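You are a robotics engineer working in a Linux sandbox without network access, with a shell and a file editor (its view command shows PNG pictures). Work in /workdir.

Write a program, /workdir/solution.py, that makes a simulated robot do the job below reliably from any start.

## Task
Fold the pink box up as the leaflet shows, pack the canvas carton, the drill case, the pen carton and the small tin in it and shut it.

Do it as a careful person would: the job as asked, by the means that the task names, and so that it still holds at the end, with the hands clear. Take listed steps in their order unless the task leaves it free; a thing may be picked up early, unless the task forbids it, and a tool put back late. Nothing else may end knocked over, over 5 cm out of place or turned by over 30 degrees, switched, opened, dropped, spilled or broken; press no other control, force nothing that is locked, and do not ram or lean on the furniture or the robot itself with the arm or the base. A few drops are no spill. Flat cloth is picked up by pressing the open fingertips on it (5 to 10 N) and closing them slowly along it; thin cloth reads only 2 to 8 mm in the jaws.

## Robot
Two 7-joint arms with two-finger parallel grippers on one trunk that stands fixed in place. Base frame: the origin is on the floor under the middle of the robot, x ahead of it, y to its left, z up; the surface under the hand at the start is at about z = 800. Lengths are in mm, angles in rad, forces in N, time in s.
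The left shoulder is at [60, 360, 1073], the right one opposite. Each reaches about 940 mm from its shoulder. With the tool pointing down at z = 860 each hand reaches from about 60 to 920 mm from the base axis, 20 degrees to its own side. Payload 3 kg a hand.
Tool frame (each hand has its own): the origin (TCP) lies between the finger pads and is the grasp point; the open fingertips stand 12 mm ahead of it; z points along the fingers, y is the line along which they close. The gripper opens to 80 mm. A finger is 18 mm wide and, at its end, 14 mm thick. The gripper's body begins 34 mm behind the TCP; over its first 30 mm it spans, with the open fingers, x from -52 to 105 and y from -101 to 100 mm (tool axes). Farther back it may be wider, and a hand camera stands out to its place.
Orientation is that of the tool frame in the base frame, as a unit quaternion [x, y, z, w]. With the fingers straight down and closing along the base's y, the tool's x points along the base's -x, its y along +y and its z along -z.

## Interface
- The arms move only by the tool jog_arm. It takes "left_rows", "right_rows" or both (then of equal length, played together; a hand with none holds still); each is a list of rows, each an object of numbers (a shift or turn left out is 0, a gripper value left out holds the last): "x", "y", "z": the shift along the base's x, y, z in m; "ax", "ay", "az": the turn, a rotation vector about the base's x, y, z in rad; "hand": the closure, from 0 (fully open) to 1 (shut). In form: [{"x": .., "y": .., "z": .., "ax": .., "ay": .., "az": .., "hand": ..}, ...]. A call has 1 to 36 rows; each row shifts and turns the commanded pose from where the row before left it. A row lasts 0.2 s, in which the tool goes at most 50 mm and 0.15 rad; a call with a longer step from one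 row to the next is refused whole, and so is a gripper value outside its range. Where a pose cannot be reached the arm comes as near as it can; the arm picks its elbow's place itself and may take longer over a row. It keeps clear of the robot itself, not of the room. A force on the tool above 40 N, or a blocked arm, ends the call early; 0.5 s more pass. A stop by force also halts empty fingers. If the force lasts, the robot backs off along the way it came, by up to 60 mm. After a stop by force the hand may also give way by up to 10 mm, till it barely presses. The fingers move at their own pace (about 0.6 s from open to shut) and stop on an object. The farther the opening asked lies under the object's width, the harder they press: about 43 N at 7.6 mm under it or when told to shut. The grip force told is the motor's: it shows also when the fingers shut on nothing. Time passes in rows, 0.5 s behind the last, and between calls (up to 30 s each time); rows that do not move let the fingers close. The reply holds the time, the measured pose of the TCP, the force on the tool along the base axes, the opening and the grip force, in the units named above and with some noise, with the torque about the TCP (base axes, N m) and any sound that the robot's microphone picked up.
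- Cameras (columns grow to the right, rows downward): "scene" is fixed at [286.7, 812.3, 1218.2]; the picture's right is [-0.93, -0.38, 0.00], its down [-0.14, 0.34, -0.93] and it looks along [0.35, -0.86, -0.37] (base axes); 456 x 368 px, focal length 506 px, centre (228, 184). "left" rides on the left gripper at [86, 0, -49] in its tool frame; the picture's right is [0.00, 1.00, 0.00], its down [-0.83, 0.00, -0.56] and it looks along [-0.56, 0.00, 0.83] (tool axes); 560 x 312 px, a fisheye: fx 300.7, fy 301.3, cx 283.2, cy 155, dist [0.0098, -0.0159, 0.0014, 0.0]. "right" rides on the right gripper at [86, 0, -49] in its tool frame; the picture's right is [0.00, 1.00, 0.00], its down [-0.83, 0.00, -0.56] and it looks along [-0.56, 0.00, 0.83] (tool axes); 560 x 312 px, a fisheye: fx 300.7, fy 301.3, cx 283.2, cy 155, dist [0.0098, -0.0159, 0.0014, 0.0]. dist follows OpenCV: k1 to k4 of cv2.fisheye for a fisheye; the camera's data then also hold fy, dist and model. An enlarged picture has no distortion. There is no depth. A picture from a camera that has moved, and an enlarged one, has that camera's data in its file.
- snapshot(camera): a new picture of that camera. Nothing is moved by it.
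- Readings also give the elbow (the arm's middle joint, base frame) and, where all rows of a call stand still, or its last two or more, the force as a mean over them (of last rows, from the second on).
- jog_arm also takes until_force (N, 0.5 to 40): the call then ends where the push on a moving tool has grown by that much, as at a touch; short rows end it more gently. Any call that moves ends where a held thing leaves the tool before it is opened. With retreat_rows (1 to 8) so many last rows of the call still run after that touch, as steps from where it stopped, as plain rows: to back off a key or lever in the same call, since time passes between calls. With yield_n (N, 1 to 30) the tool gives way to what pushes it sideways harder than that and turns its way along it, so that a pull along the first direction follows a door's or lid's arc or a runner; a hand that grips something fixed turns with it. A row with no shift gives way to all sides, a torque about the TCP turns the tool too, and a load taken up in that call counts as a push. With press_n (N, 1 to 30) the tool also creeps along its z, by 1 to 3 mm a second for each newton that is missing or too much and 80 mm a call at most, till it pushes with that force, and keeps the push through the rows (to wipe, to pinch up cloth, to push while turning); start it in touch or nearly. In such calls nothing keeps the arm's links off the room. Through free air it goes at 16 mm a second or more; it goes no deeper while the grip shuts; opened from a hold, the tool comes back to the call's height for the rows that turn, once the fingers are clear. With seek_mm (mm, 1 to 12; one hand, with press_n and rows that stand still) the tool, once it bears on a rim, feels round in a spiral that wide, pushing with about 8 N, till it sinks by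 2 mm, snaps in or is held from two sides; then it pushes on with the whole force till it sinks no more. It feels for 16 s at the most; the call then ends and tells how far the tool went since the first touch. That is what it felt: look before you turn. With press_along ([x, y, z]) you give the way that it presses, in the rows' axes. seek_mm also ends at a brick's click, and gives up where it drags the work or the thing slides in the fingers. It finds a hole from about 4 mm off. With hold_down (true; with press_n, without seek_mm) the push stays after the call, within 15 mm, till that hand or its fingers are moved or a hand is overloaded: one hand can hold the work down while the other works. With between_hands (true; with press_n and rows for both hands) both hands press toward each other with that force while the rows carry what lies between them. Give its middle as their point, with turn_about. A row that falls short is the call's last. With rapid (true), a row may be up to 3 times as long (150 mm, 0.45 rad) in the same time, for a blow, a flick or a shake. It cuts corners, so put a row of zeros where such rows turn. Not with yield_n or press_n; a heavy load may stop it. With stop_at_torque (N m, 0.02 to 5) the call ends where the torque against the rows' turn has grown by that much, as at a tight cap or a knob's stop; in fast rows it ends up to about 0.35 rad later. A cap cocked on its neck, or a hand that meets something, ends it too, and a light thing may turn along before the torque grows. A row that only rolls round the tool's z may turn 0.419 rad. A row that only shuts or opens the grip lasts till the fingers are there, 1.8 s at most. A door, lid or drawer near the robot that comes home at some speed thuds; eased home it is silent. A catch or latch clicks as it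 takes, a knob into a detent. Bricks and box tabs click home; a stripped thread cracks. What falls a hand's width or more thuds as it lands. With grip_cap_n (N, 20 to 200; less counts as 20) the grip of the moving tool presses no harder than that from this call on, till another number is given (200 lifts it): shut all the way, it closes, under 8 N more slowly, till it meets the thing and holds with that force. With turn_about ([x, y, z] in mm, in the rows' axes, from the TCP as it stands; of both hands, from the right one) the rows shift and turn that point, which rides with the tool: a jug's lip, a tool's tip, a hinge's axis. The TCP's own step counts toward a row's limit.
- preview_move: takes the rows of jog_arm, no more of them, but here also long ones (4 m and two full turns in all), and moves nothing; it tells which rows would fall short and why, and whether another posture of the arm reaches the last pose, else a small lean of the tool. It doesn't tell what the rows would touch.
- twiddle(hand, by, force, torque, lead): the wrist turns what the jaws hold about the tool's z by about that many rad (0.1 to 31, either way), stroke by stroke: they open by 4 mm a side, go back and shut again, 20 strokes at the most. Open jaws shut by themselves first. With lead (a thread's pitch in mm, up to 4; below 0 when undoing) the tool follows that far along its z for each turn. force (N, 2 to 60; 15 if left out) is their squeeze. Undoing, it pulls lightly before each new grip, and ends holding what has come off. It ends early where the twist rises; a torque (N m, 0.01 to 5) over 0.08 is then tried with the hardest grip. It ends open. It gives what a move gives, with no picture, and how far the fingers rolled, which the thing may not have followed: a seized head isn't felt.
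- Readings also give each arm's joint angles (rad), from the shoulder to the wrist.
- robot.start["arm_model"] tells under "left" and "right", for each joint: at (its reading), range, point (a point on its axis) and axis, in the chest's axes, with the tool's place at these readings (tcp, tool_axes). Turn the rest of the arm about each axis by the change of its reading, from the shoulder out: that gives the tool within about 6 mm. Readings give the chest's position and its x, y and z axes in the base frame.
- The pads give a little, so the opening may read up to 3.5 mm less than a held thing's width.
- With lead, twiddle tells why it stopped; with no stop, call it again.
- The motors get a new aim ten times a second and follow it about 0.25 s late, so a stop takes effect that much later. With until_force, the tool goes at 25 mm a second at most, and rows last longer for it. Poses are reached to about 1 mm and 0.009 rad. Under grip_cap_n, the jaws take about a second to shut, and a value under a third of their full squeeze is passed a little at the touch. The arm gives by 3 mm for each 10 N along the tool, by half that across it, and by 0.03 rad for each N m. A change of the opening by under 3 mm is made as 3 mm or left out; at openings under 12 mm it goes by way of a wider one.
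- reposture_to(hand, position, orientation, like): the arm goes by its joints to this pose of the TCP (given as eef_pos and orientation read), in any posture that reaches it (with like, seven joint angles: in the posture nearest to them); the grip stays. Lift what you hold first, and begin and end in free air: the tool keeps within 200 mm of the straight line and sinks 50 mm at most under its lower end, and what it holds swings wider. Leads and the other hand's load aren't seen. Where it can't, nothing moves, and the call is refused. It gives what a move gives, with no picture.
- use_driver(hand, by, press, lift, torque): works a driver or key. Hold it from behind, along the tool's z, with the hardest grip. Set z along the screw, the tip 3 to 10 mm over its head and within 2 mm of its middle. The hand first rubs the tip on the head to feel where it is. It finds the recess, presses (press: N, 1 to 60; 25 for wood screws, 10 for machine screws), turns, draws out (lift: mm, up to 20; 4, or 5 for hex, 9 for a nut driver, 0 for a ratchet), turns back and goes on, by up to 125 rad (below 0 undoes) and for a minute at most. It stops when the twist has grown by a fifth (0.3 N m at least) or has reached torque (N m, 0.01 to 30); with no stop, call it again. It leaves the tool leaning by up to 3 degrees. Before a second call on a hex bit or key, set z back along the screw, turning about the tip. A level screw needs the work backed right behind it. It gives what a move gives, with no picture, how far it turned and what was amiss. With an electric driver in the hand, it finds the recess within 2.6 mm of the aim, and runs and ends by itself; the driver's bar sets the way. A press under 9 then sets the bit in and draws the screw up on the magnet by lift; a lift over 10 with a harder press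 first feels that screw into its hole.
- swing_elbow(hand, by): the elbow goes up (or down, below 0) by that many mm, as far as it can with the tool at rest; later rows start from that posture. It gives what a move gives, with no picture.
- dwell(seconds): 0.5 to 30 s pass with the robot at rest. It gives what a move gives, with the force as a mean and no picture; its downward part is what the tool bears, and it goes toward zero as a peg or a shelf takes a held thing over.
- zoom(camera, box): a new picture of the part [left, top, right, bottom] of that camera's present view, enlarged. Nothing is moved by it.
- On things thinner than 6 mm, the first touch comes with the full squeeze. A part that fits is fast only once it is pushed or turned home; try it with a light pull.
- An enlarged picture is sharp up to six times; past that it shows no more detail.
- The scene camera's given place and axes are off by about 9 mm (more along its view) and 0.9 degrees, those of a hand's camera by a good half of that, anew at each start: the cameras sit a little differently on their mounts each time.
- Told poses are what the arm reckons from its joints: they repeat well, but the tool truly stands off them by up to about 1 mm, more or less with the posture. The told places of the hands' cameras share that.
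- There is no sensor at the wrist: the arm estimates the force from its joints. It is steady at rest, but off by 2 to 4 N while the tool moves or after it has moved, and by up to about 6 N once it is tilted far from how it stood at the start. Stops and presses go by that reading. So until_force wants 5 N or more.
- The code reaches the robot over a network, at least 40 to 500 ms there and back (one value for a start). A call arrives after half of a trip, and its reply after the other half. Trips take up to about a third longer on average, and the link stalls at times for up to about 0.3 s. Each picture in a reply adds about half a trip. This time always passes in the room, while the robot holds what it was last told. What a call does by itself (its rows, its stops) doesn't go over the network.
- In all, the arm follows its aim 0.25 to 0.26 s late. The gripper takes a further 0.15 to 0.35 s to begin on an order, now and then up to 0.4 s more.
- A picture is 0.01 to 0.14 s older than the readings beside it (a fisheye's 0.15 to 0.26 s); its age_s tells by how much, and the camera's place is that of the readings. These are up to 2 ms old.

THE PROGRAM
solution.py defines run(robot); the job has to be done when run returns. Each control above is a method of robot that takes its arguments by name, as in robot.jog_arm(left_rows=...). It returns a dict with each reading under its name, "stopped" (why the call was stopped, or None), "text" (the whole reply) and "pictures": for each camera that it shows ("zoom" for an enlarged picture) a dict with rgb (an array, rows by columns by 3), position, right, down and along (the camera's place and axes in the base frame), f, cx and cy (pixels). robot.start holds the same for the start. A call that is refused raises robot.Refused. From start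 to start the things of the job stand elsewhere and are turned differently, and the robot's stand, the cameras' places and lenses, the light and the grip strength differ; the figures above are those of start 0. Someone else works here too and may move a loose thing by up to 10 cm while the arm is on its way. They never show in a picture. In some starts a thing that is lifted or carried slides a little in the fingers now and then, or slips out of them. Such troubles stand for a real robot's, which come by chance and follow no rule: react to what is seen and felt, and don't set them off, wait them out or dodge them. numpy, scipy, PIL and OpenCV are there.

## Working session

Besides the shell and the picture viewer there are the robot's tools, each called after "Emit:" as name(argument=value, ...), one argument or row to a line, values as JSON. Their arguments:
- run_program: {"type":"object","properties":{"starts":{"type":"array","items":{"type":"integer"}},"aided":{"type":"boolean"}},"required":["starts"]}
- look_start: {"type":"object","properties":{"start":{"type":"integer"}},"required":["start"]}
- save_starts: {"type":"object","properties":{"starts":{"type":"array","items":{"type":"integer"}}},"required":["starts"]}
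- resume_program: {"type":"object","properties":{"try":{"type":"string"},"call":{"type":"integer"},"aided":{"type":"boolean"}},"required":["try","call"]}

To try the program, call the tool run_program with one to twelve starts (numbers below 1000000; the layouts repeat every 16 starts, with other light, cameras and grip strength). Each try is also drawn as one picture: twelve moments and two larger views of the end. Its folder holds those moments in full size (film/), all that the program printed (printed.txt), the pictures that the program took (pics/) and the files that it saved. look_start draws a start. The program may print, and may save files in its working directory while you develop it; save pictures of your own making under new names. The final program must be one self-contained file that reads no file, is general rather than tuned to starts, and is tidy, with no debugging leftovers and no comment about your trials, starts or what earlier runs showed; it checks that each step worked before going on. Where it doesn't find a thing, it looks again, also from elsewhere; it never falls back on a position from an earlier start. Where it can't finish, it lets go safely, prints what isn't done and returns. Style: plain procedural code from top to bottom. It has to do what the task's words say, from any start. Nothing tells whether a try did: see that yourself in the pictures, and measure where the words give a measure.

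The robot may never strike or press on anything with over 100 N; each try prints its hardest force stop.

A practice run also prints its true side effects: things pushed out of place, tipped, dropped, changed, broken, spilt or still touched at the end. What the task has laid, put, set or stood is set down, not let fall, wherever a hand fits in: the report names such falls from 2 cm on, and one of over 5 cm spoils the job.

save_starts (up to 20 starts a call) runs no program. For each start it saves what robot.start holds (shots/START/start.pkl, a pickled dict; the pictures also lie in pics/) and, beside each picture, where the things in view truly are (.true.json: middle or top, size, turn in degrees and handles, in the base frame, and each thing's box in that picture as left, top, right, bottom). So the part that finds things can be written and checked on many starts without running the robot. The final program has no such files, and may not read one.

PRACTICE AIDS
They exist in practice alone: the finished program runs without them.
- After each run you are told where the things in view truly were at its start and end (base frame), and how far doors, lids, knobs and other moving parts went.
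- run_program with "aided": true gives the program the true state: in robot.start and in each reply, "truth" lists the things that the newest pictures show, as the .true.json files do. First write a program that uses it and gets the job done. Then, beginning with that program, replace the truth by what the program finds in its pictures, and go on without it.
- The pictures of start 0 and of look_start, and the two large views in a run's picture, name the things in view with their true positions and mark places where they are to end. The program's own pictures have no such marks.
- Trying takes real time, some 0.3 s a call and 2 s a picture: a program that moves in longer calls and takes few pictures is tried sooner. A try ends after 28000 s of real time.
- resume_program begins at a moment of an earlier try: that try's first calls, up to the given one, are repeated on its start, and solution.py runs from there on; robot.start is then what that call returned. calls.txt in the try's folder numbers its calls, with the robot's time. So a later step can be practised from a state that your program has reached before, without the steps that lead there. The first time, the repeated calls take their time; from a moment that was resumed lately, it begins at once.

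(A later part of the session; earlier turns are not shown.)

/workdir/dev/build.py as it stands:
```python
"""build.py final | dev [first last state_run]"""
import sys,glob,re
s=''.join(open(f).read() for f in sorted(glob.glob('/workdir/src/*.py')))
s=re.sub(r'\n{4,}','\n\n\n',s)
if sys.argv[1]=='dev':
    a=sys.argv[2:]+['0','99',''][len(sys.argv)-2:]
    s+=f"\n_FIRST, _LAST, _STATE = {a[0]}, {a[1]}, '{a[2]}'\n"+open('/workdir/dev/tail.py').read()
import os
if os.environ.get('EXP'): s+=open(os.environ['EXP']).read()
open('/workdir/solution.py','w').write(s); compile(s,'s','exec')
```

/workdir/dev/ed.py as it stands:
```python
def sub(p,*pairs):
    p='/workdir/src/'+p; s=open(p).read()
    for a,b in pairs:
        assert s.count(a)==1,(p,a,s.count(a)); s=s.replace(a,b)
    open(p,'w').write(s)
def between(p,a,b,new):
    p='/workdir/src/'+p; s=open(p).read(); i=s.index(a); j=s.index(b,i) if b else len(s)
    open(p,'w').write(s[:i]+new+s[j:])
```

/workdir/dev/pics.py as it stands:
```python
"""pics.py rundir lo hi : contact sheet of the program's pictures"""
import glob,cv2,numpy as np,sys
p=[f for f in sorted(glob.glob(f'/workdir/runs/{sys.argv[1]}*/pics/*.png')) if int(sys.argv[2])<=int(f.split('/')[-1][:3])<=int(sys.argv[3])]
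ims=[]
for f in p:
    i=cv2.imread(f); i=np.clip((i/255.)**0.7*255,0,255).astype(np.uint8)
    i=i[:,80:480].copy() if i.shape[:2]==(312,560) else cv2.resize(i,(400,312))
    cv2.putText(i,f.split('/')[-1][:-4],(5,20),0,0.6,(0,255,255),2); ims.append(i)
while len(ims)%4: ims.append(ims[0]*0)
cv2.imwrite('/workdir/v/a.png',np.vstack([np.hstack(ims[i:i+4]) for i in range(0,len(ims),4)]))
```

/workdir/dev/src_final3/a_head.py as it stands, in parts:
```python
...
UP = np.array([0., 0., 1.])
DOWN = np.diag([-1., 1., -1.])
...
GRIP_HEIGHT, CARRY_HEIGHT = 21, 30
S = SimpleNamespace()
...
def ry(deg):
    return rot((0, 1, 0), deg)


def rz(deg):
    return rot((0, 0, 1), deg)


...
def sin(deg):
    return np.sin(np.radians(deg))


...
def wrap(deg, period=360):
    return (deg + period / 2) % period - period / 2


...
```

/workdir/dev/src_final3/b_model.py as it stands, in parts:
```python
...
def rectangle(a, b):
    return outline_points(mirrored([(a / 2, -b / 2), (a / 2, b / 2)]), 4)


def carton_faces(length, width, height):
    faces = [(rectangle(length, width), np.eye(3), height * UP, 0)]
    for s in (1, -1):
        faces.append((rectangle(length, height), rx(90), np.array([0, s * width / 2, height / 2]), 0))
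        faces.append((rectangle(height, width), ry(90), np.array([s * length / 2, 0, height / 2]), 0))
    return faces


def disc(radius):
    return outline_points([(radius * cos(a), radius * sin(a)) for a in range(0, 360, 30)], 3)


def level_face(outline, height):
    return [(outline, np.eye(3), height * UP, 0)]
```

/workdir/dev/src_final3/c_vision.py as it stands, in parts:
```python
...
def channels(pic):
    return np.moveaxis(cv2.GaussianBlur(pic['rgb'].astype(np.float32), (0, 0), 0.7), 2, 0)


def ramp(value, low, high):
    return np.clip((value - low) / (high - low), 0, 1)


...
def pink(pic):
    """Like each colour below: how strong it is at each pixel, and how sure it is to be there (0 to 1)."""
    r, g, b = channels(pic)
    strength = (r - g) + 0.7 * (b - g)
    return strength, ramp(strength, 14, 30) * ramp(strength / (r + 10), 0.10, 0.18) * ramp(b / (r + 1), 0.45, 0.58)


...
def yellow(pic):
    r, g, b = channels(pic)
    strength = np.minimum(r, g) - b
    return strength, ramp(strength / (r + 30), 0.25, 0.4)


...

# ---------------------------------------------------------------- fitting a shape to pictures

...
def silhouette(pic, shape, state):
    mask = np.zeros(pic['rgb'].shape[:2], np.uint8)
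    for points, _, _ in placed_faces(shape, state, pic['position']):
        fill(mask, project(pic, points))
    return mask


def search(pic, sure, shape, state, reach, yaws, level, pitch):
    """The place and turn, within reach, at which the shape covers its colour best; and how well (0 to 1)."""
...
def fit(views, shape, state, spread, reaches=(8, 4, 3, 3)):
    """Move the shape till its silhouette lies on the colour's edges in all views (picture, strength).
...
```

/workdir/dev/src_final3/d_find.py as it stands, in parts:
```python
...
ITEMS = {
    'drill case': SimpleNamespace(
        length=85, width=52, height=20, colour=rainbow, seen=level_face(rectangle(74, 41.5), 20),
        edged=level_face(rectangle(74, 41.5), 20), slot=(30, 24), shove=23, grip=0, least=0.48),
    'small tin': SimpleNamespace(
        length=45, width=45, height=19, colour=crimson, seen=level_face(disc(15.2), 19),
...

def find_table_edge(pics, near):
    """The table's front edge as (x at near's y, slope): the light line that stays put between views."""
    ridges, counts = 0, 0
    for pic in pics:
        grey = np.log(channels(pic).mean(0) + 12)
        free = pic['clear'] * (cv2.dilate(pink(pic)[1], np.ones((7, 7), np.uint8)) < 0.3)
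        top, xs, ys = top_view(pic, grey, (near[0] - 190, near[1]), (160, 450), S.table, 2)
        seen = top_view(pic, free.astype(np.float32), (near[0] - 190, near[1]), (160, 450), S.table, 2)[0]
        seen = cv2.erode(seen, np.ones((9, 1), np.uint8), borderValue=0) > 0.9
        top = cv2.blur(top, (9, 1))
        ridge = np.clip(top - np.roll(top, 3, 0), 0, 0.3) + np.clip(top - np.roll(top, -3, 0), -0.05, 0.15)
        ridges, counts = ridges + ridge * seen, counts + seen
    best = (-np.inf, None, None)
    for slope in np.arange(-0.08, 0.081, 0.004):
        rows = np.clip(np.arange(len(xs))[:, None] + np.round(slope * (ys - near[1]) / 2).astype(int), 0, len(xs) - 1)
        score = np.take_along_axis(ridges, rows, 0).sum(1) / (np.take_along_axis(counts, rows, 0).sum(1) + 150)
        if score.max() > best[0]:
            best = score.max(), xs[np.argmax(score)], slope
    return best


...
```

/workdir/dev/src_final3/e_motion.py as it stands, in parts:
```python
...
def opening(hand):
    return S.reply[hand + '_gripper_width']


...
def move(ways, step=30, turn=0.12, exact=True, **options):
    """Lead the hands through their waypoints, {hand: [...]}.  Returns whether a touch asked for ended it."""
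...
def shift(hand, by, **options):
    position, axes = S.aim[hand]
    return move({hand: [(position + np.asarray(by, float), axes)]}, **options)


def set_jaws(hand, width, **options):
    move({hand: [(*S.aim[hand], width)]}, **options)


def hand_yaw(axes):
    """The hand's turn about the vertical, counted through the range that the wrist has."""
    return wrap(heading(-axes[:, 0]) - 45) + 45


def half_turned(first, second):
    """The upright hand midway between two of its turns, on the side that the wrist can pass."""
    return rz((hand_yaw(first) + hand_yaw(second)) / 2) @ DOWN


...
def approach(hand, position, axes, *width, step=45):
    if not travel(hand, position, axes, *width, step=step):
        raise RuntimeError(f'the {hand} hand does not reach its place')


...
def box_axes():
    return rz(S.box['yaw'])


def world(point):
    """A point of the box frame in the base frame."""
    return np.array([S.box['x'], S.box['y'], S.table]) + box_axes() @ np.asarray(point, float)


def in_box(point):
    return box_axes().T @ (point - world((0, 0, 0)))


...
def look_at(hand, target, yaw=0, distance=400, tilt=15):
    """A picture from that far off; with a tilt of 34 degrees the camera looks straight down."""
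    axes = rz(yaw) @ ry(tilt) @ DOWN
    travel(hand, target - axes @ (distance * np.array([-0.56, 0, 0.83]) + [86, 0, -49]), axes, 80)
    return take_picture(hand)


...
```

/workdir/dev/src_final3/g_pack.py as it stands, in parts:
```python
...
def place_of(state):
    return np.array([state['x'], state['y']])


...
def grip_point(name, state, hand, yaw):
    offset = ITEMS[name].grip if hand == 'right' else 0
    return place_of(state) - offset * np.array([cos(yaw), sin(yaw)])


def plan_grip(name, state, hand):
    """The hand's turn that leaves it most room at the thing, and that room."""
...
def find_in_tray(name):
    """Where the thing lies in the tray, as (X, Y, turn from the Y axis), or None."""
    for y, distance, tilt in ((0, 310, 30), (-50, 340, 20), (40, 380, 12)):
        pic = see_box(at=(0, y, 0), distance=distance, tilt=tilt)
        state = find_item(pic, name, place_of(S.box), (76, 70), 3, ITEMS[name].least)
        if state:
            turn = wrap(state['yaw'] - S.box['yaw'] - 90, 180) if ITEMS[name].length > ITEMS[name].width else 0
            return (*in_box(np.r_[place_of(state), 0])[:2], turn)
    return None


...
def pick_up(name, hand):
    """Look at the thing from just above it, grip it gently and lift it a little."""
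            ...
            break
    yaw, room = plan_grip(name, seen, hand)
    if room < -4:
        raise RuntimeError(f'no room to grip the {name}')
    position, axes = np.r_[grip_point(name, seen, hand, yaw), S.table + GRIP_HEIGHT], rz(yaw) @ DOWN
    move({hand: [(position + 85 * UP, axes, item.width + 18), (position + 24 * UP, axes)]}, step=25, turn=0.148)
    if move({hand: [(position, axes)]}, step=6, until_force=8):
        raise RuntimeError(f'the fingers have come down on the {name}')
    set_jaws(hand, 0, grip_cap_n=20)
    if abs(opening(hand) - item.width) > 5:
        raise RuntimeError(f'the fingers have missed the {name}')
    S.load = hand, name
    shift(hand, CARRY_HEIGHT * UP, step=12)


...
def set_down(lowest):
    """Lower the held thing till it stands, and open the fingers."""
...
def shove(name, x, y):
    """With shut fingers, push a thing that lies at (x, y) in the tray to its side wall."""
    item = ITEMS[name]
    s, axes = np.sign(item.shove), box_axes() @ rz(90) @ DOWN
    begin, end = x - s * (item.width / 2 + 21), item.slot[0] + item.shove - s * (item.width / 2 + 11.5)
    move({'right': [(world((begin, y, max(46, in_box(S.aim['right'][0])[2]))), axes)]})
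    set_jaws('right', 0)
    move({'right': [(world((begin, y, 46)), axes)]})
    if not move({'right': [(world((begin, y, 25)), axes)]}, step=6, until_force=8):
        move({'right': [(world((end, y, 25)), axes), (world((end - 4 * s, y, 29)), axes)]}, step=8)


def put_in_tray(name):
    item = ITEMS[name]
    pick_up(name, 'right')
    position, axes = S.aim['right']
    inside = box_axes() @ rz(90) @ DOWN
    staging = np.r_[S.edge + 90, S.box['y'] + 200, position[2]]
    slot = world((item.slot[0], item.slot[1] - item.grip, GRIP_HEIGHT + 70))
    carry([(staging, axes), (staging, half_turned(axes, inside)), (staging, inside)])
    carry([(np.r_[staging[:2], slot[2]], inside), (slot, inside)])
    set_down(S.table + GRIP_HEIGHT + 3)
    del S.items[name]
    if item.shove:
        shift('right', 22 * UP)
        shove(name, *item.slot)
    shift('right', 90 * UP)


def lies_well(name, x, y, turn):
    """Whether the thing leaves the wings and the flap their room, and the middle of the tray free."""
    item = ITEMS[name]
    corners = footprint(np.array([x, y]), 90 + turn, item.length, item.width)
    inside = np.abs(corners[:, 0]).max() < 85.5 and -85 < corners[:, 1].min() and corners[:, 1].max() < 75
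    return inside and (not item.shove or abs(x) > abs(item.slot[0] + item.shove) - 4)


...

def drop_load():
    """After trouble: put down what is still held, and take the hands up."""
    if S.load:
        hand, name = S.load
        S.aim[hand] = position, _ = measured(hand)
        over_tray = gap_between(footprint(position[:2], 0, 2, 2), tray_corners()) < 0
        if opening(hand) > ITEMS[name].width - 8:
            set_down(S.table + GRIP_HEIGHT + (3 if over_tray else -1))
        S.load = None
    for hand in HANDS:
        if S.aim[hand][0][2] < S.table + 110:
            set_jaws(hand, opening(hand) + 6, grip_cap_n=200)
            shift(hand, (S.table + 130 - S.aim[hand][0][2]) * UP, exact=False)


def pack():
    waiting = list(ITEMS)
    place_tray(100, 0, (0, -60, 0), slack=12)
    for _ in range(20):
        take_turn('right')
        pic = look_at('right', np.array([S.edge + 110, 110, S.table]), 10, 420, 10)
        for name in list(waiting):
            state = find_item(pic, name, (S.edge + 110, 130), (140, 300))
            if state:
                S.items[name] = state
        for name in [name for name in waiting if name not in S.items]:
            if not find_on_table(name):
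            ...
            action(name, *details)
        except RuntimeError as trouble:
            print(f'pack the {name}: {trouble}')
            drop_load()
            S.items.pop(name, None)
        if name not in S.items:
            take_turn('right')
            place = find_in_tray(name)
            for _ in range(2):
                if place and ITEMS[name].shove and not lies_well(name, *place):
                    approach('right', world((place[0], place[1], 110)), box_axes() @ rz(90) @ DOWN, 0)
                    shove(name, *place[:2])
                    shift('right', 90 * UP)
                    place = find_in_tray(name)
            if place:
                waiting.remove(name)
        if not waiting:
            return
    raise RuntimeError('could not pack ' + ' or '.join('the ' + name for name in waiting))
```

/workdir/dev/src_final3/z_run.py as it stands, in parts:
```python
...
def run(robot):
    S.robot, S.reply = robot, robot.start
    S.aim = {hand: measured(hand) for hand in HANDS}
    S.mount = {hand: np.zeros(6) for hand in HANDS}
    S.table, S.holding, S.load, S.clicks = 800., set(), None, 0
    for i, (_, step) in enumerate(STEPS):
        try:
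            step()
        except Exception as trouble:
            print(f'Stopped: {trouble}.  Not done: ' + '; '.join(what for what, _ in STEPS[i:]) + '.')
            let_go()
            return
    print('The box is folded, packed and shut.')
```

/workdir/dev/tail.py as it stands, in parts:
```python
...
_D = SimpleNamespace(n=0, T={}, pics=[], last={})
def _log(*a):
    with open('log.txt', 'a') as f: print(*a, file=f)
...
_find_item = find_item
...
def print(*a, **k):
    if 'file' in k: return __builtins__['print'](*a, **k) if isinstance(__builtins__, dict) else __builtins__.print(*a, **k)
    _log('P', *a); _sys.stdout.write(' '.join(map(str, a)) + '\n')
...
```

View /workdir/v/a.png

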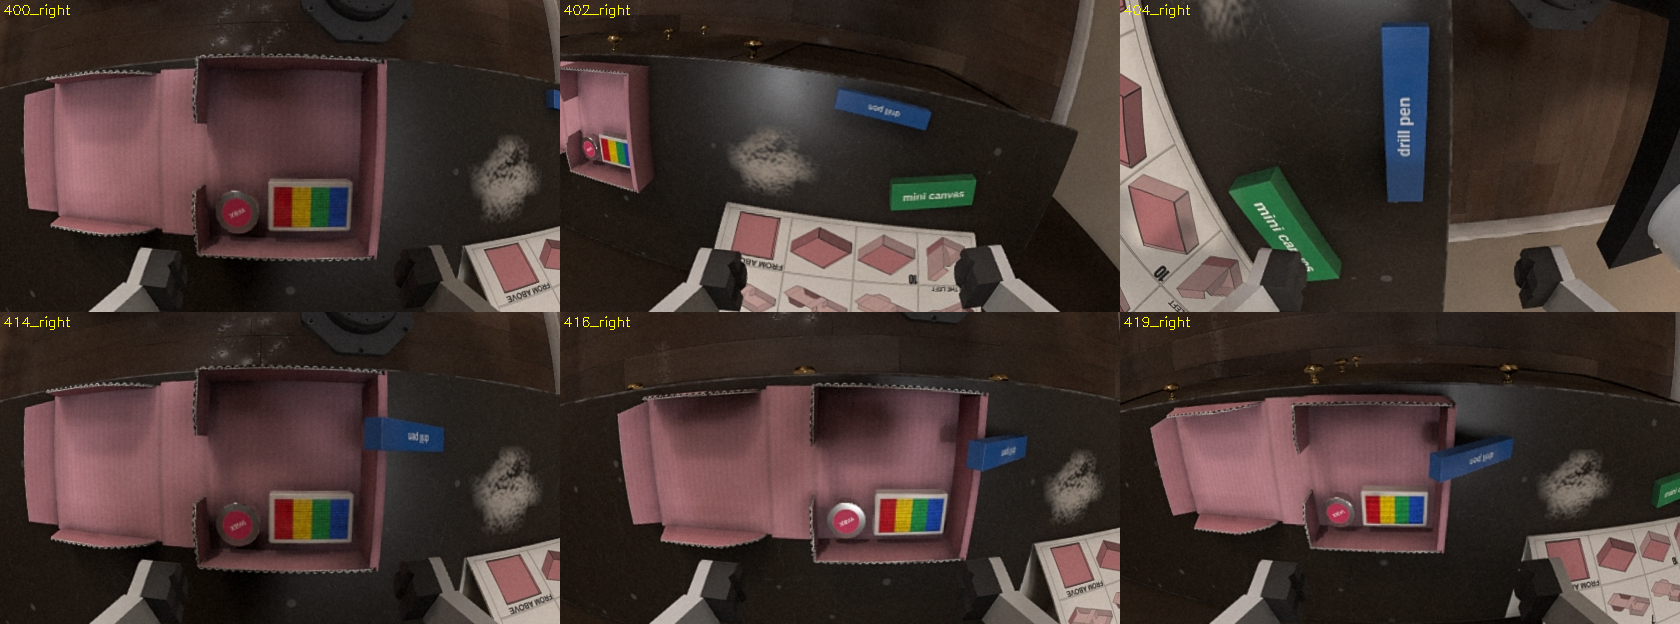

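```bash
cd /workdir && for f in runs/0{55,59,61}_start*/log.txt; do echo -n "$(basename $(dirname $f)): "; grep 'set_down<put_in' $f | grep -v 'set_jaws' | sed -E 's/.* r \[([^]]*)\] F \[([^]]*)\] w ([0-9.]+).*/\1/' | awk '{printf "%s ", $3}'; grep -c 'left the tool.*carry\|carry.*left the tool' $f; done; grep -H 'pack the' runs/0[5-7]*/printed.txt | cut -c1-130; cat dev/tail.py
```

```text
055_start0: 49.7 24.3 24.5 49.7 23.7 23.7 50.9 25.5 25.2 50.7 24.5 24.4 0
055_start2: 49.4 24.6 24.6 49.8 24.2 23.5 49.8 24.1 24.1 50.2 24.8 24.8 0
055_start3: 51. 25. 25. 50. 24.4 24.3 50.7 24.1 24.2 50.6 25.1 25.1 1
055_start6: 49.5 27.4 27.4 49.9 24.1 24.1 50.6 25.2 25.1 50.7 24.7 24.7 0
055_start7: 50.2 24.9 25. 49.3 24.1 23.9 50.6 25. 25. 50. 24.3 24.3 0
055_start8: 0
059_start11: 50.2 25.2 25.2 51.5 25.9 25.9 50.1 24.2 24.3 50.4 24.2 24.2 0
059_start12: 50.7 24.8 24.8 50.1 24.5 24.5 49.5 25.7 25.7 49.5 24.2 23.2 1
059_start13: 49.6 24.5 24.5 49.5 23.9 24.1 50.1 25.2 25.1 51.2 24.7 24.7 0
059_start14: 50.4 25. 25. 50.1 24.1 24.2 49.8 24.5 24.5 50.5 24.6 24.6 0
059_start15: 49.5 24.2 24. 50. 24.5 24.5 49.3 24. 24.1 50.5 24.2 24.2 0
059_start8: 50.7 24.5 24.5 51.3 25.2 25.2 49.5 23.7 23.7 49.2 23.7 23.7 0
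061_start17: 51. 24.4 24.4 49.5 24.1 24. 51.3 25.2 25.2 50.6 24.8 24.8 0
061_start18: 50. 24.6 24.7 49.6 23.9 24. 49.8 23.9 23.9 50.2 25.5 24.5 0
061_start20: 50.7 24.8 24.8 50. 24.7 24.7 50.5 25.1 25.2 50.6 24.2 24.2 0
061_start21: 50.1 24.1 24.1 51.2 25.6 25.6 50.5 24.8 24.9 51. 24.9 24.7 0
061_start25: 51.4 25.2 25.2 49.9 24.3 24.4 50.1 24.9 24.8 50.6 24.8 24.5 0
061_start26: 50.8 25.5 25.6 50.3 25. 25.1 51.1 25.3 25.4 50.3 24.9 24.9 0
runs/050_start9/printed.txt:pack the drill case: the fingers have missed the drill case
runs/050_start9/printed.txt:pack the pen carton: stopped in row 4 (left hand): the force on the tool passed its limit at 40 N (the
runs/050_start9/printed.txt:pack the canvas carton: stopped in row 12 (left hand): the held thing left the tool; the commanded pos
runs/055_start2/printed.txt:Stopped: the canvas carton is not to be seen.  Not done: pack the four things; shut the lid.
runs/055_start3/printed.txt:pack the drill case: stopped in row 4 (right hand): the held thing left the tool; the commanded pose i
runs/055_start8/printed.txt:Stopped: could not roll the front wall.  Not done: roll the front wall; fold the lid's wings; fold the
runs/059_start12/printed.txt:pack the small tin: stopped in row 16 (right hand): the held thing left the tool; the commanded pose 
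runs/062_start102/printed.txt:pack the drill case: stopped in row 4 (right hand): the held thing left the tool; the commanded pose
runs/062_start103/printed.txt:pack the small tin: stopped in row 3 (right hand): the held thing left the tool; the commanded pose 
runs/062_start103/printed.txt:pack the small tin: the fingers have missed the small tin
runs/063_start106/printed.txt:pack the small tin: the fingers have missed the small tin
runs/063_start109/printed.txt:pack the small tin: the fingers have missed the small tin
runs/066_start109/printed.txt:pack the canvas carton: the fingers have come down on the canvas carton
runs/066_start110/printed.txt:Stopped: could not roll the front wall.  Not done: roll the front wall; fold the lid's wings; fold t
runs/078_start118/printed.txt:pack the drill case: stopped in row 4 (right hand): the held thing left the tool; the commanded pose
runs/078_start118/printed.txt:pack the pen carton: stopped in row 10 (right hand): the held thing left the tool; the commanded pos
runs/078_start118/printed.txt:Stopped: stopped in row 3 (right hand): the force on the tool passed its limit at 45 N (the readings


# ======================= DEV TAIL =======================
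import pickle as _pk, traceback as _tb, glob as _gl, sys as _sys
np.set_printoptions(precision=1, suppress=True, linewidth=200)
_D = SimpleNamespace(n=0, T={}, pics=[], last={})
def _log(*a):
    with open('log.txt', 'a') as f: print(*a, file=f)
_TN = {'left side': 'left wall', 'right side': 'right wall', 'left lid wing': 'left wing', 'right lid wing': 'right wing', 'lid flap': 'flap'}
def _ab(n): return {'front wall': 'FW', 'back wall': 'BW', 'left wing': 'lwg', 'right wing': 'rwg', 'flap': 'flap', 'lid': 'lid'}.get(n, ''.join(w[0] for w in n.split()))
def _wrapcall(robot, name):
    f = getattr(robot, name)
    def g(**k):
        r = f(**k); _D.n += 1
        if r.get('truth') and r.get('pictures'):
            _D.last = {_TN.get(t['name'].replace('pink box ', ''), t['name'].replace('pink box ', '')): t for t in r['truth']}; _D.T.update(_D.last)
        if name in ('jog_arm', 'reposture_to', 'swing_elbow'):
            fr = _sys._getframe(1); who = []
            while fr and len(who) < 2:
                if fr.f_code.co_name not in ('move', 'shift', 'set_jaws', 'g', '<lambda>', 'attempt'): who.append(fr.f_code.co_name)
                fr = fr.f_back
            extra = [l[:150] for l in r['text'].split('\n') if not l.startswith(('time_s', 'left_', 'right_', 'chest', 'left joints', 'right joints', 'stops so far')) and l.strip()]
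            s = ''
            for h in HANDS:
                if h + '_rows' in k or k.get('hand') == h:
                    p = np.array(r[h + '_eef_pos']); s += f" {h[0]} {in_box(p) if hasattr(S, 'box') else p} F {np.array(r[h + '_wrist_force'])} w {r[h + '_gripper_width']} J [{' '.join('%.2f' % q for q in r[h + '_joint angles'])}]"
            _log('!' if extra else '#', _D.n, '<'.join(who), s, *extra)
        return r
    return g
class _R: pass
_take = take_picture
def take_picture(hand):
    pic = _take(hand); _D.pics.append(dict(n=_D.n, pic=pic, truth=_D.last, mount={h: S.mount[h].copy() for h in HANDS}, box=dict(getattr(S, 'box', {})), table=S.table)); return pic
_find_box = find_box
def find_box(pic, guesses, unknown):
    st, cover = _find_box(pic, guesses, unknown); _D.pics[-1].update(args=(guesses, unknown), result=dict(st))
    s = f"@ {_D.n} {pic['hand'][0]} box {st['x']:.1f},{st['y']:.1f},{st['yaw']:.1f} cov {cover:.2f}"
    t = _D.last.get('pink box')
    if t: s += f" err {st['x'] - t['centre'][0]:.1f},{st['y'] - t['centre'][1]:.1f},{wrap(st['yaw'] - t['yaw'] - 180):.1f}"
    for n in PANELS:
        if n != 'floor' and (n in unknown or (n in _D.last and abs(_D.last[n]['now'] - st[n]) > 4)):
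            s += f" {_ab(n)}={st[n]:.0f}" + (f"({_D.last[n]['now']:.0f})" if n in _D.last else '')
    _log(s); return st, cover
_find_item = find_item
def find_item(pic, name, near, reach, z=0., least=0.48):
    r = _find_item(pic, name, near, reach, z, least); t = _D.last.get(name)
    _log('i', _D.n, pic['hand'][0], name, '-' if r is None else f"{r['x']:.0f},{r['y']:.0f},{r['yaw']:.0f} s {r['score']:.2f}",
         '' if not t else f"truth {t['centre']}" if r is None else f"err {r['x'] - t['centre'][0]:.1f},{r['y'] - t['centre'][1]:.1f},{wrap(r['yaw'] - t['yaw'], 180):.0f} z {t['centre'][2]} tilt {t['tilt']}")
    return r
def print(*a, **k):
    if 'file' in k: return __builtins__['print'](*a, **k) if isinstance(__builtins__, dict) else __builtins__.print(*a, **k)
    _log('P', *a); _sys.stdout.write(' '.join(map(str, a)) + '\n')
def _stage(i, what, step):
    def f():
        if i == _FIRST and _STATE:
            d = _pk.load(open(_gl.glob(f'/workdir/runs/{_STATE}*/state{i}.pkl')[0], 'rb')); _D.n = d.pop('n'); vars(S).update(d)
        _pk.dump({'n': _D.n, **{k: v for k, v in vars(S).items() if k not in ('robot',)}}, open(f'state{i}.pkl', 'wb'))
        _log('==', i, what, 'call', _D.n); step()
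        if i == 0: _log('S', 'table', round(S.table, 1), 'edge', round(S.edge), 'leaflet', np.array(S.leaflet), 'lane', round(S.lane), S.mount['right'])
    return what, f
STEPS = [_stage(i, *s) for i, s in enumerate(STEPS)][_FIRST:_LAST + 1]
_run = run
def run(robot):
    r = _R(); r.start, r.Refused = robot.start, robot.Refused
    for n in ('jog_arm', 'snapshot', 'reposture_to', 'dwell', 'zoom', 'preview_move', 'swing_elbow'): setattr(r, n, _wrapcall(robot, n))
    try: _run(r)
    except Exception: _log(_tb.format_exc())
    _pk.dump({'n': _D.n, **{k: v for k, v in vars(S).items() if k not in ('robot',)}}, open(f'state{_LAST + 1}.pkl', 'wb'))
    _log('== end call', _D.n)
    for p in _D.pics: p['pic']['clear'] = p['pic']['clear'].astype(np.uint8)
    _pk.dump(_D.pics, open('pics.pkl', 'wb'))
```

```bash
cd /workdir && python - <<'E'
import sys; sys.path.insert(0,'dev')
from ed import *
between('d_find.py','def find_item(','def find_table_edge','''def tipped(faces):
    """The shape of a thing whose +x end is lowered by the state's pitch."""
    def shape(state):
        turn = ry(state['pitch'])
        return [(outline, turn @ axes, turn @ origin, half) for outline, axes, origin, half in faces]
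    return shape


def find_item(pic, name, near, reach, z=0., least=0.48, pitch=0.):
    """Place and turn of a thing that lies z over the table within reach of a point, or None."""
    item = ITEMS[name]
    state = dict(x=near[0], y=near[1], yaw=0., z=z, pitch=pitch)
    yaws = np.arange(0, 360, 10) if pitch else np.arange(0, 180, 6) if item.length > item.width else [0.]
    if name == 'drill case':
        stripe = level_face(rectangle(18, 41.5), item.height)
        state, score = search(pic, yellow(pic)[1], tipped(stripe), state, reach, yaws, item.height, 2)
        if score < 0.45:
            return None
        reach, yaws = (16, 16), state['yaw'] + np.arange(-12, 13, 4)
        yaws = np.r_[yaws, yaws + 180] if pitch else yaws
    strength, sure = item.colour(pic)
    state, score = search(pic, sure, tipped(item.seen), state, reach, yaws, item.height, 2)
    if score < least:
        return None
    state, _ = fit([(pic, strength)], tipped(item.edged), state, dict(x=2, y=2, yaw=3), (4, 3, 3))
    return dict(state, score=score)


def find_fallen(pics, name, near):
    """From several views: the pose of a thing that may lean on something or lie on top of it, or None."""
    item = ITEMS[name]
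    views = [(pic, item.colour(pic)[0]) for pic in pics]
    votes = [(2 * item.colour(pic)[1] - 1) * pic['clear'] for pic in pics]

    def cover(state):
        return sum(np.sum(vote * silhouette(pic, tipped(item.seen), state)) for pic, vote in zip(pics, votes))

    poses = [(z, 0) for z in (0, 20, 57)] + [(item.length / 2 * sin(pitch), pitch) for pitch in (20, 35, 50, 65)]
    states = [find_item(pic, name, near, (110, 130), z, item.least, pitch) for pic in pics for z, pitch in poses]
    states = [fit(views, tipped(item.edged), state, dict(x=5, y=5, z=5, yaw=5, pitch=8))[0]
              for state in sorted(filter(None, states), key=cover)[-4:]]
    return max([state for state in states if cover(state) > 0], key=cover, default=None)


''')
sub('g_pack.py',
("""    set_jaws(hand, 0, grip_cap_n=20)
    if abs(opening(hand) - item.width) > 5:
        raise RuntimeError(f'the fingers have missed the {name}')
    S.load = hand, name
    shift(hand, CARRY_HEIGHT * UP, step=12)
""","""    grip_and_lift(name, hand)


def grip_and_lift(name, hand):
    set_jaws(hand, 0, grip_cap_n=20)
    if abs(opening(hand) - ITEMS[name].width) > 5:
        raise RuntimeError(f'the fingers have missed the {name}')
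    S.load = hand, name
    shift(hand, CARRY_HEIGHT * UP, step=12)
"""),
("""    move({'right': [(world((begin, y, 46)), axes)]})
    if not move({'right': [(world((begin, y, 25)), axes)]}, step=6, until_force=8):
""","""    if not move({'right': [(world((begin, y, 25)), axes)]}, step=6, until_force=8):
"""))
between('g_pack.py','def put_in_tray(','def lies_well','''def lay_in_slot(name, height):
    item = ITEMS[name]
    inside = box_axes() @ rz(90) @ DOWN
    slot = world((item.slot[0], item.slot[1] - item.grip, GRIP_HEIGHT + height))
    carry([(np.r_[S.aim['right'][0][:2], slot[2]], inside), (slot, inside)])
    set_down(S.table + GRIP_HEIGHT + 3)
    if item.shove:
        shift('right', 22 * UP)
        shove(name, *item.slot)
    shift('right', 90 * UP)


def put_in_tray(name):
    pick_up(name, 'right')
    position, axes = S.aim['right']
    inside = box_axes() @ rz(90) @ DOWN
    staging = np.r_[S.edge + 90, S.box['y'] + 200, position[2]]
    carry([(staging, axes), (staging, half_turned(axes, inside)), (staging, inside)])
    lay_in_slot(name, 70)
    del S.items[name]


def regrip(name, hand, state):
    """Grip a fallen thing as it lies, the camera toward its raised end.  Returns its pitch in the fingers."""
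    item = ITEMS[name]
    yaw, pitch = state['yaw'] + 180 * (state['pitch'] < 0), abs(state['pitch'])
    if pitch < 12:
        yaw, pitch = (wrap(yaw - 45, 180) + 45 if item.length > item.width else S.box['yaw'] + 90), 0
    axes = rz(yaw) @ ry(min(pitch, 35)) @ DOWN
    position = (state['x'], state['y'], S.table + state['z']) + rz(yaw) @ ry(pitch) @ (-item.grip, 0, GRIP_HEIGHT)
    approach(hand, position - 55 * axes[:, 2] + 60 * UP, axes, item.width + 14)
    move({hand: [(position - 55 * axes[:, 2], axes)]})
    move({hand: [(position, axes)]}, step=6, until_force=8)
    grip_and_lift(name, hand)
    return pitch - min(pitch, 35)


def lay_back(name, hand, pitch):
    """Level the held thing, and lay it where it was first taken from."""
    position, axes = S.aim[hand]
    yaw, height = plan_grip(name, S.items[name], hand)[0], max(position[2], S.table + 100)
    home, level = np.r_[grip_point(name, S.items[name], hand, yaw), height], rz(yaw) @ ry(-min(pitch, 20)) @ DOWN
    above = np.r_[position[:2], height]
    carry([(above, rz(hand_yaw(axes)) @ DOWN), ((above + home) / 2, half_turned(axes, level)), (home, level)])
    set_down(S.table + GRIP_HEIGHT - 1)
    shift(hand, 100 * UP)


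def rescue(hand, name):
    """After a slip: see how the thing lies, and set it down properly.  Returns whether it then lies on the table."""
    item, near = ITEMS[name], S.aim[hand][0][:2]
    for _ in range(4):
        pics = [look_at(hand, np.r_[near, S.table + 20], yaw, 300, tilt) for yaw, tilt in ((0, 30), (-60, 5), (60, 5))]
        state = find_fallen(pics, name, near)
        if state is None:
            return False
        x, y, _ = in_box(np.r_[place_of(state), 0])
        flat = state['z'] + item.length / 2 * abs(sin(state['pitch'])) < 12
        if flat and max(abs(x), abs(y)) > 90:
            S.items[name] = state
            return True
        if flat and abs(x) + item.width / 2 > 62:
            return False
        try:
            pitch = regrip(name, hand, state)
            if flat:
                lay_in_slot(name, 33)
            else:
                lay_back(name, hand, pitch)
            return not flat
        except RuntimeError as trouble:
            print(f'pick up the fallen {name}: {trouble}')
            near = S.aim[hand][0][:2]
            drop_load()
            if flat:
                return False
    raise RuntimeError(f'the {name} has fallen and lies askew')


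''')
sub('g_pack.py',
("""            drop_load()
            S.items.pop(name, None)
""","""            load = S.load
            drop_load()
            if not (load and rescue(*load)):
                del S.items[name]
"""))
s=open('dev/tail.py').read()
s=s.replace("""def find_item(pic, name, near, reach, z=0., least=0.48):
    r = _find_item(pic, name, near, reach, z, least); t = _D.last.get(name)
""","""_find_fallen = find_fallen
def find_fallen(pics, name, near):
    global find_item
    keep, find_item = find_item, _find_item
    r = _find_fallen(pics, name, near); find_item = keep; t = _D.T.get(name)
    _D.pics[-1].update(fallen=(name, near))
    _log('F', _D.n, name, '-' if r is None else f"{in_box(np.r_[place_of(r), S.table + r['z']] + rz(r['yaw']) @ ry(r['pitch']) @ UP * ITEMS[name].height / 2)} yaw {r['yaw']:.0f} pitch {r['pitch']:.0f}",
         '' if not t else f"truth {in_box(np.array(t['centre'], float))} yaw {t['yaw']} tilt {t['tilt']}")
    return r
def find_item(pic, name, near, reach, z=0., least=0.48):
    r = _find_item(pic, name, near, reach, z, least); t = _D.last.get(name)
""")
open('dev/tail.py','w').write(s)
E
cat > dev/exp_drop.py <<'E'
# deliberate drops over the front wall, to practise the rescue
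_DROPS = {'pen carton': [118, 93, 73, 45], 'drill case': [108, 91, 75, 58], 'small tin': [95, 72, 10], 'canvas carton': [120, 68, 40, 0]}
_carry = carry
def carry(way):
    hand, name = S.load
    if _sys._getframe(2).f_code.co_name == 'put_in_tray' and _DROPS[name]:
        y = _DROPS[name].pop(0) - ITEMS[name].grip
        a, b = in_box(way[0][0]), in_box(way[1][0])
        _carry([way[0], (world(a + (b - a) * (y - a[1]) / (b[1] - a[1])), way[1][1])])
        set_jaws(hand, ITEMS[name].width + 14); shift(hand, 40 * UP); set_jaws(hand, 0)
        raise RuntimeError(f'test drop at {y + ITEMS[name].grip}')
    _carry(way)
E
sed -i 's/for _ in range(20):/for _ in range(30):/' src/g_pack.py
grep '^== 9\|^== 10' runs/061_start*/log.txt; EXP=dev/exp_drop.py python dev/build.py dev 9 9 061_start18
cat > dev/dl.sh <<'E'
d=$(ls -d /workdir/runs/[0-9]*_start* | tail -1)
grep '^F\|^P\|^!\|Error\|line ' $d/log.txt | sed -E 's/ J \[[^]]*\]//g' | grep -v 'test drop' | cut -c1-170
E
```

```text
runs/061_start17/log.txt:== 9 pack the four things call 275
runs/061_start17/log.txt:== 10 shut the lid call 370
runs/061_start18/log.txt:== 9 pack the four things call 276
runs/061_start18/log.txt:== 10 shut the lid call 391
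runs/061_start20/log.txt:== 9 pack the four things call 277
runs/061_start20/log.txt:== 10 shut the lid call 395
runs/061_start21/log.txt:== 9 pack the four things call 282
runs/061_start21/log.txt:== 10 shut the lid call 384
runs/061_start25/log.txt:== 9 pack the four things call 282
runs/061_start25/log.txt:== 10 shut the lid call 402
runs/061_start26/log.txt:== 9 pack the four things call 269
runs/061_start26/log.txt:== 10 shut the lid call 369
```

```bash
cd /workdir && EXP=dev/exp_drop.py python dev/build.py dev 9 9 061_start17
```

```text
(no output)
```

Emit:
resume_program(
  try="061_start17",
  call=275,
  aided=true,
)

```text
start 17: the program ran to its end; ended at 585 s after 62 calls; force stops 0; side effects: kit drills was dropped, not set down; drill case was let fall 5 cm into its place; picture: runs/079_start17/film.png
truly, at the start (base frame, mm): pink box middle [608.0, -318.0, 801.0], turned 178.0 degrees; canvas carton middle [652.0, 211.0, 810.0], turned 92.0 degrees; pink box inside top [608.0, -319.0, 803.0], turned 178.0 degrees; drill case middle [635.0, -43.0, 810.0], turned 165.0 degrees; pen carton middle [535.0, 45.0, 809.0], turned -108.0 degrees; small tin middle [540.0, 157.0, 809.0], turned 18.0 degrees; pink box right front ear middle [494.0, -200.0, 801.0], turned to -0.0 degrees (shut 90.0, open 0.0); pink box right side middle [490.0, -313.0, 801.0], turned to -0.0 degrees (shut 90.0, open 0.0); pink box front wall middle [612.0, -205.0, 801.0], turned to -0.0 degrees (shut 90.0, open 0.0); pink box wall top middle [614.0, -175.0, 801.0], turned to -0.0 degrees (shut 90.0, open 0.0); pink box inner wall middle [615.0, -145.0, 801.0], turned to -0.0 degrees (shut 90.0, open 0.0); pink box right back ear middle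 [485.0, -425.0, 801.0], turned to 0.0 degrees (shut 90.0, open 0.0); pink box left front ear middle [730.0, -210.0, 801.0], turned to -0.0 degrees (shut 90.0, open 0.0); pink box back wall middle [603.0, -431.0, 801.0], turned to -0.0 degrees (shut 90.0, open 0.0); pink box left side middle [726.0, -323.0, 801.0], turned to 0.0 degrees (shut 90.0, open 0.0); leaflet middle [794.0, 140.0, 933.0], turned -90.0 degrees
truly, at the end (base frame, mm): 
truly, parts that move: pink box right front ear turns from 90 (shut) to 0 (open) degrees: -0 at the start, -0 to 171.9 on the way, 89.6 at the end; pink box right side turns from 90 (shut) to 0 (open) degrees: -0 at the start, -0 to 128.8 on the way, 89.9 at the end; pink box front wall turns from 90 (shut) to 0 (open) degrees: -0 at the start, -0.5 to 90.5 on the way, 89.5 at the end; pink box wall top turns from 90 (shut) to 0 (open) degrees: -0 at the start, -0.3 to 99.1 on the way, 88.2 at the end; pink box inner wall turns from 90 (shut) to 0 (open) degrees: -0 at the start, -0.1 to 110.3 on the way, 91 at the end; pink box right back ear turns from 90 (shut) to 0 (open) degrees: 0 at the start, 0 to 172 on the way, 88.8 at the end; pink box left front ear turns from 90 (shut) to 0 (open) degrees: -0 at the start, -0 to 171.5 on the way, 89.6 at the end; pink box back wall turns from 90 (shut) to 0 (open) degrees: -0 at the start, -2 to 1.3 on the way, -0 at the end
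pack the drill case: test drop at 108
pack the drill case: test drop at 91
Stopped: the drill case is not to be seen.  Not done: pack the four things.
```

```bash
cd /workdir && sh dev/dl.sh
```

```text
F 296 drill case [  5.8 144.1  10.9] yaw 90 pitch 0 truth [  6.  145.3  10.2] yaw -90.0 tilt 0
F 315 drill case - truth [  6.  145.3  10.2] yaw -90.0 tilt 0
P Stopped: the drill case is not to be seen.  Not done: pack the four things.
```

```bash
cd /workdir && python dev/pics.py 079 0 999; ls runs/079_start17/pics | tr '\n' ' '
```

```text
319_right.json 319_right.png 322_right.json 322_right.png 324_right.json 324_right.png 326_right.json 326_right.png 338_right.json 338_right.png 340_right.json 340_right.png 342_right.json 342_right.png 344_right.json 344_right.png 346_right.json 346_right.png 358_right.json 358_right.png 360_right.json 360_right.png 362_right.json 362_right.png 364_right.json 364_right.png 366_right.json 366_right.png 368_right.json 368_right.png 371_right.json 371_right.png 373_right.json 373_right.png 375_right.json 375_right.png 377_right.json 377_right.png 379_right.json 379_right.png 
```

View /workdir/v/a.png

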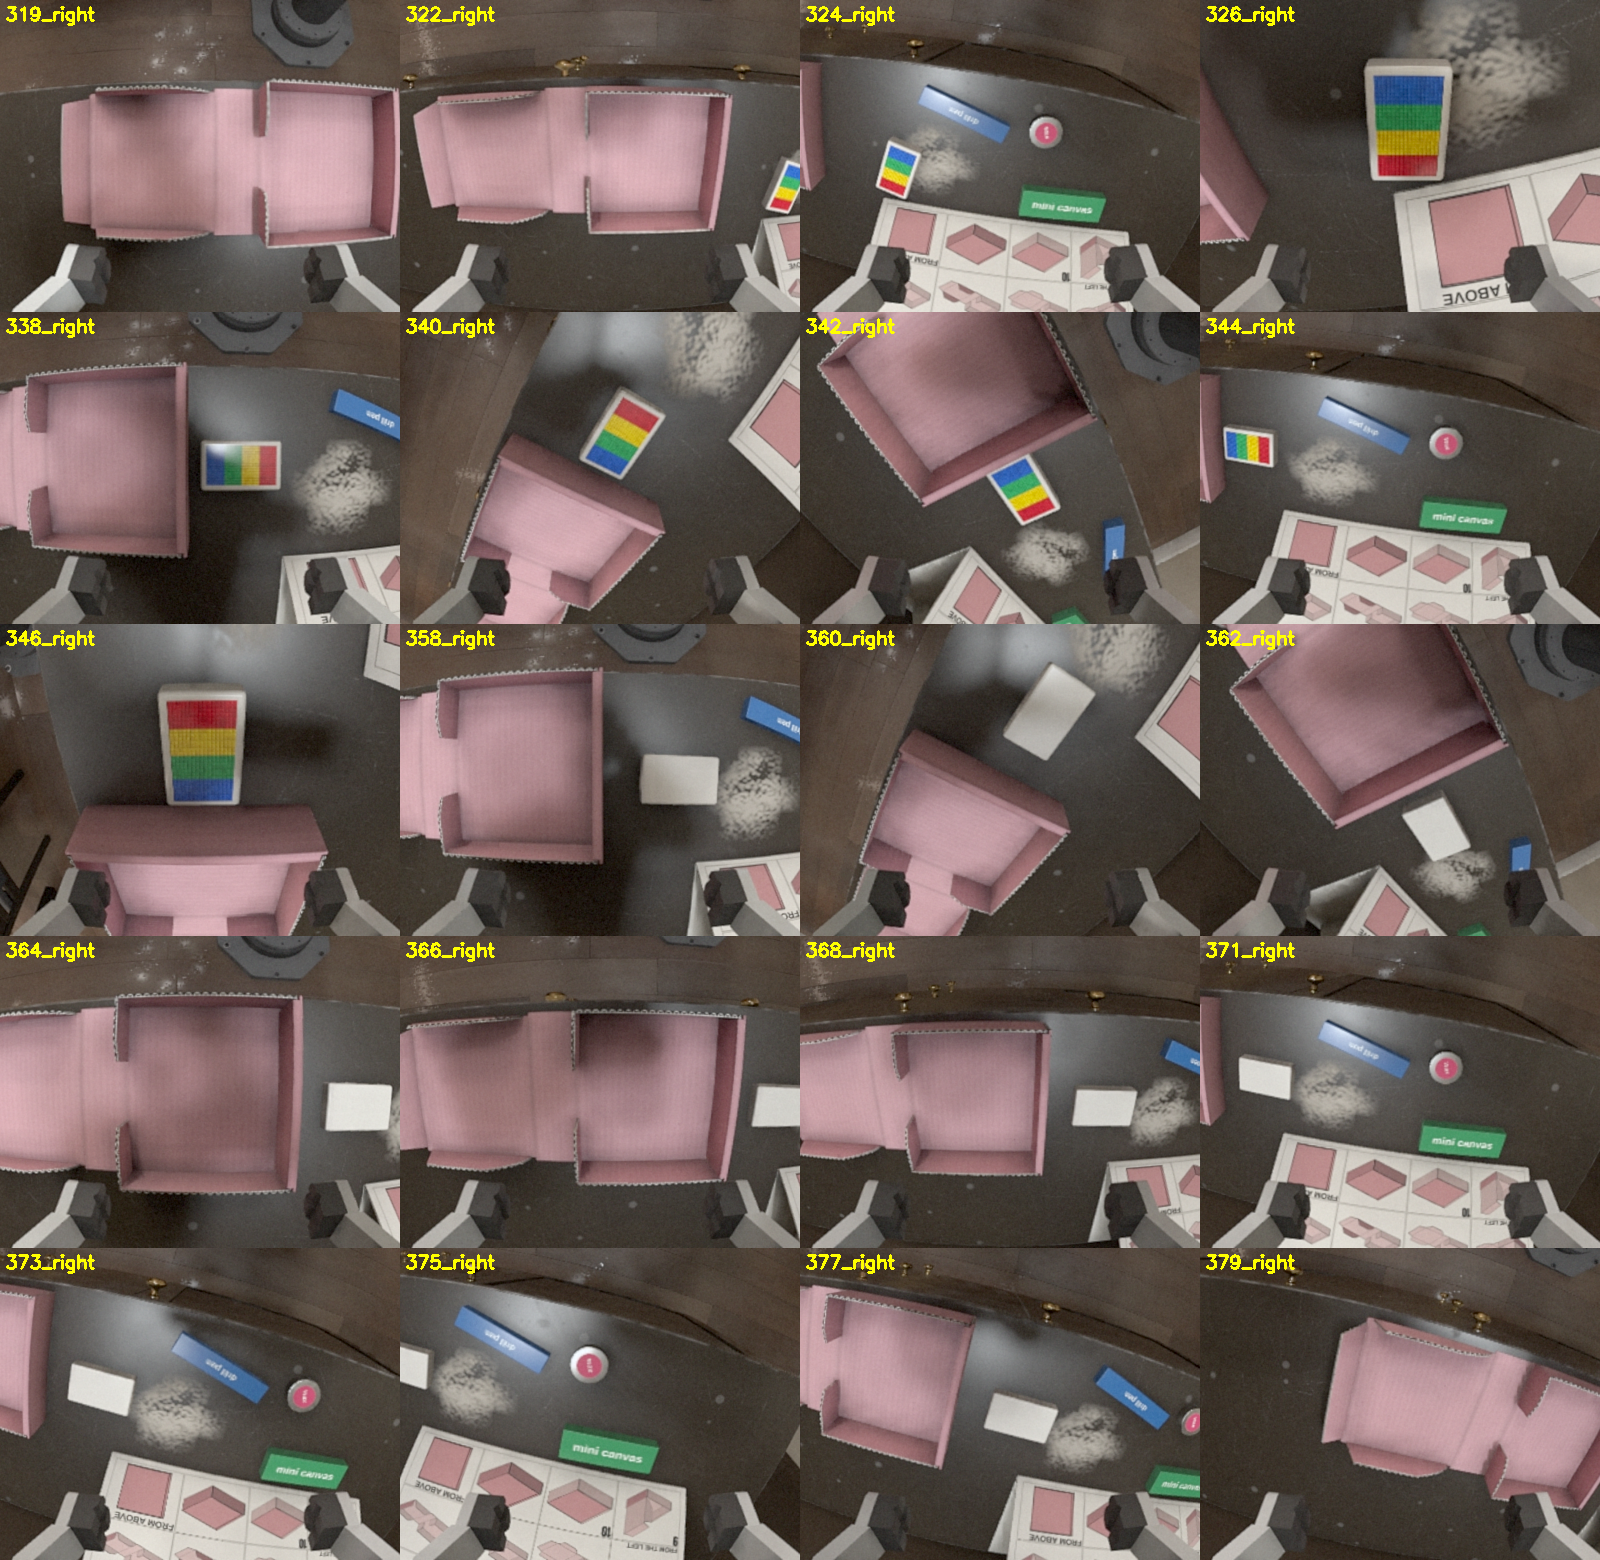

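```bash
cd /workdir && python - <<'E'
import sys; sys.path.insert(0,'dev')
from ed import *
sub('c_vision.py',("""# ---------------------------------------------------------------- fitting""","""def pale(pic):
    rgb = channels(pic)
    grey = rgb.mean(0)
    strength = grey - 3 * np.maximum(pink(pic)[0], 0)
    light = ramp(grey / np.percentile(grey, 95), 0.55, 0.75)
    return strength, light * (1 - pink(pic)[1]) * (1 - ramp((rgb.max(0) - rgb.min(0)) / (grey + 15), 0.2, 0.3))


# ---------------------------------------------------------------- fitting"""))
sub('d_find.py',("""

def tipped(""","""
# How the things that are known by their tops look when they have fallen upside down.
UNDERSIDES = {name: SimpleNamespace(**dict(vars(ITEMS[name]), colour=pale, seen=faces, edged=faces, least=0.55))
              for name, faces in (('drill case', carton_faces(85, 52, 20)), ('small tin', level_face(disc(22.5), 19)))}


def looks_of(name):
    return UNDERSIDES[name] if name in S.upside_down else ITEMS[name]


def tipped("""),
("""or None.\"\"\"
    item = ITEMS[name]
    state = dict(""","""or None.\"\"\"
    item = looks_of(name)
    state = dict("""),
("if name == 'drill case':","if item.colour is rainbow:"),
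("""    item = ITEMS[name]
    views = ""","""    item = looks_of(name)
    views = """))
sub('g_pack.py',("""        state = find_fallen(pics, name, near)
        if state is None:
            return False
""","""        for _ in range(2):
            state = find_fallen(pics, name, near)
            if state:
                break
            S.upside_down ^= {name} & set(UNDERSIDES)
        else:
            return False
"""),("3, ITEMS[name].least)","3, looks_of(name).least)"))
sub('z_run.py',("S.table, S.holding, S.load, S.clicks = 800., set(), None, 0","S.table, S.holding, S.upside_down, S.load, S.clicks = 800., set(), set(), None, 0"))
E
sed -i "s/'drill case': \[108, 91, 75, 58\]/'drill case': [91, 78, 58]/" dev/exp_drop.py
EXP=dev/exp_drop.py python dev/build.py dev 9 9 061_start17
```

```text
(no output)
```

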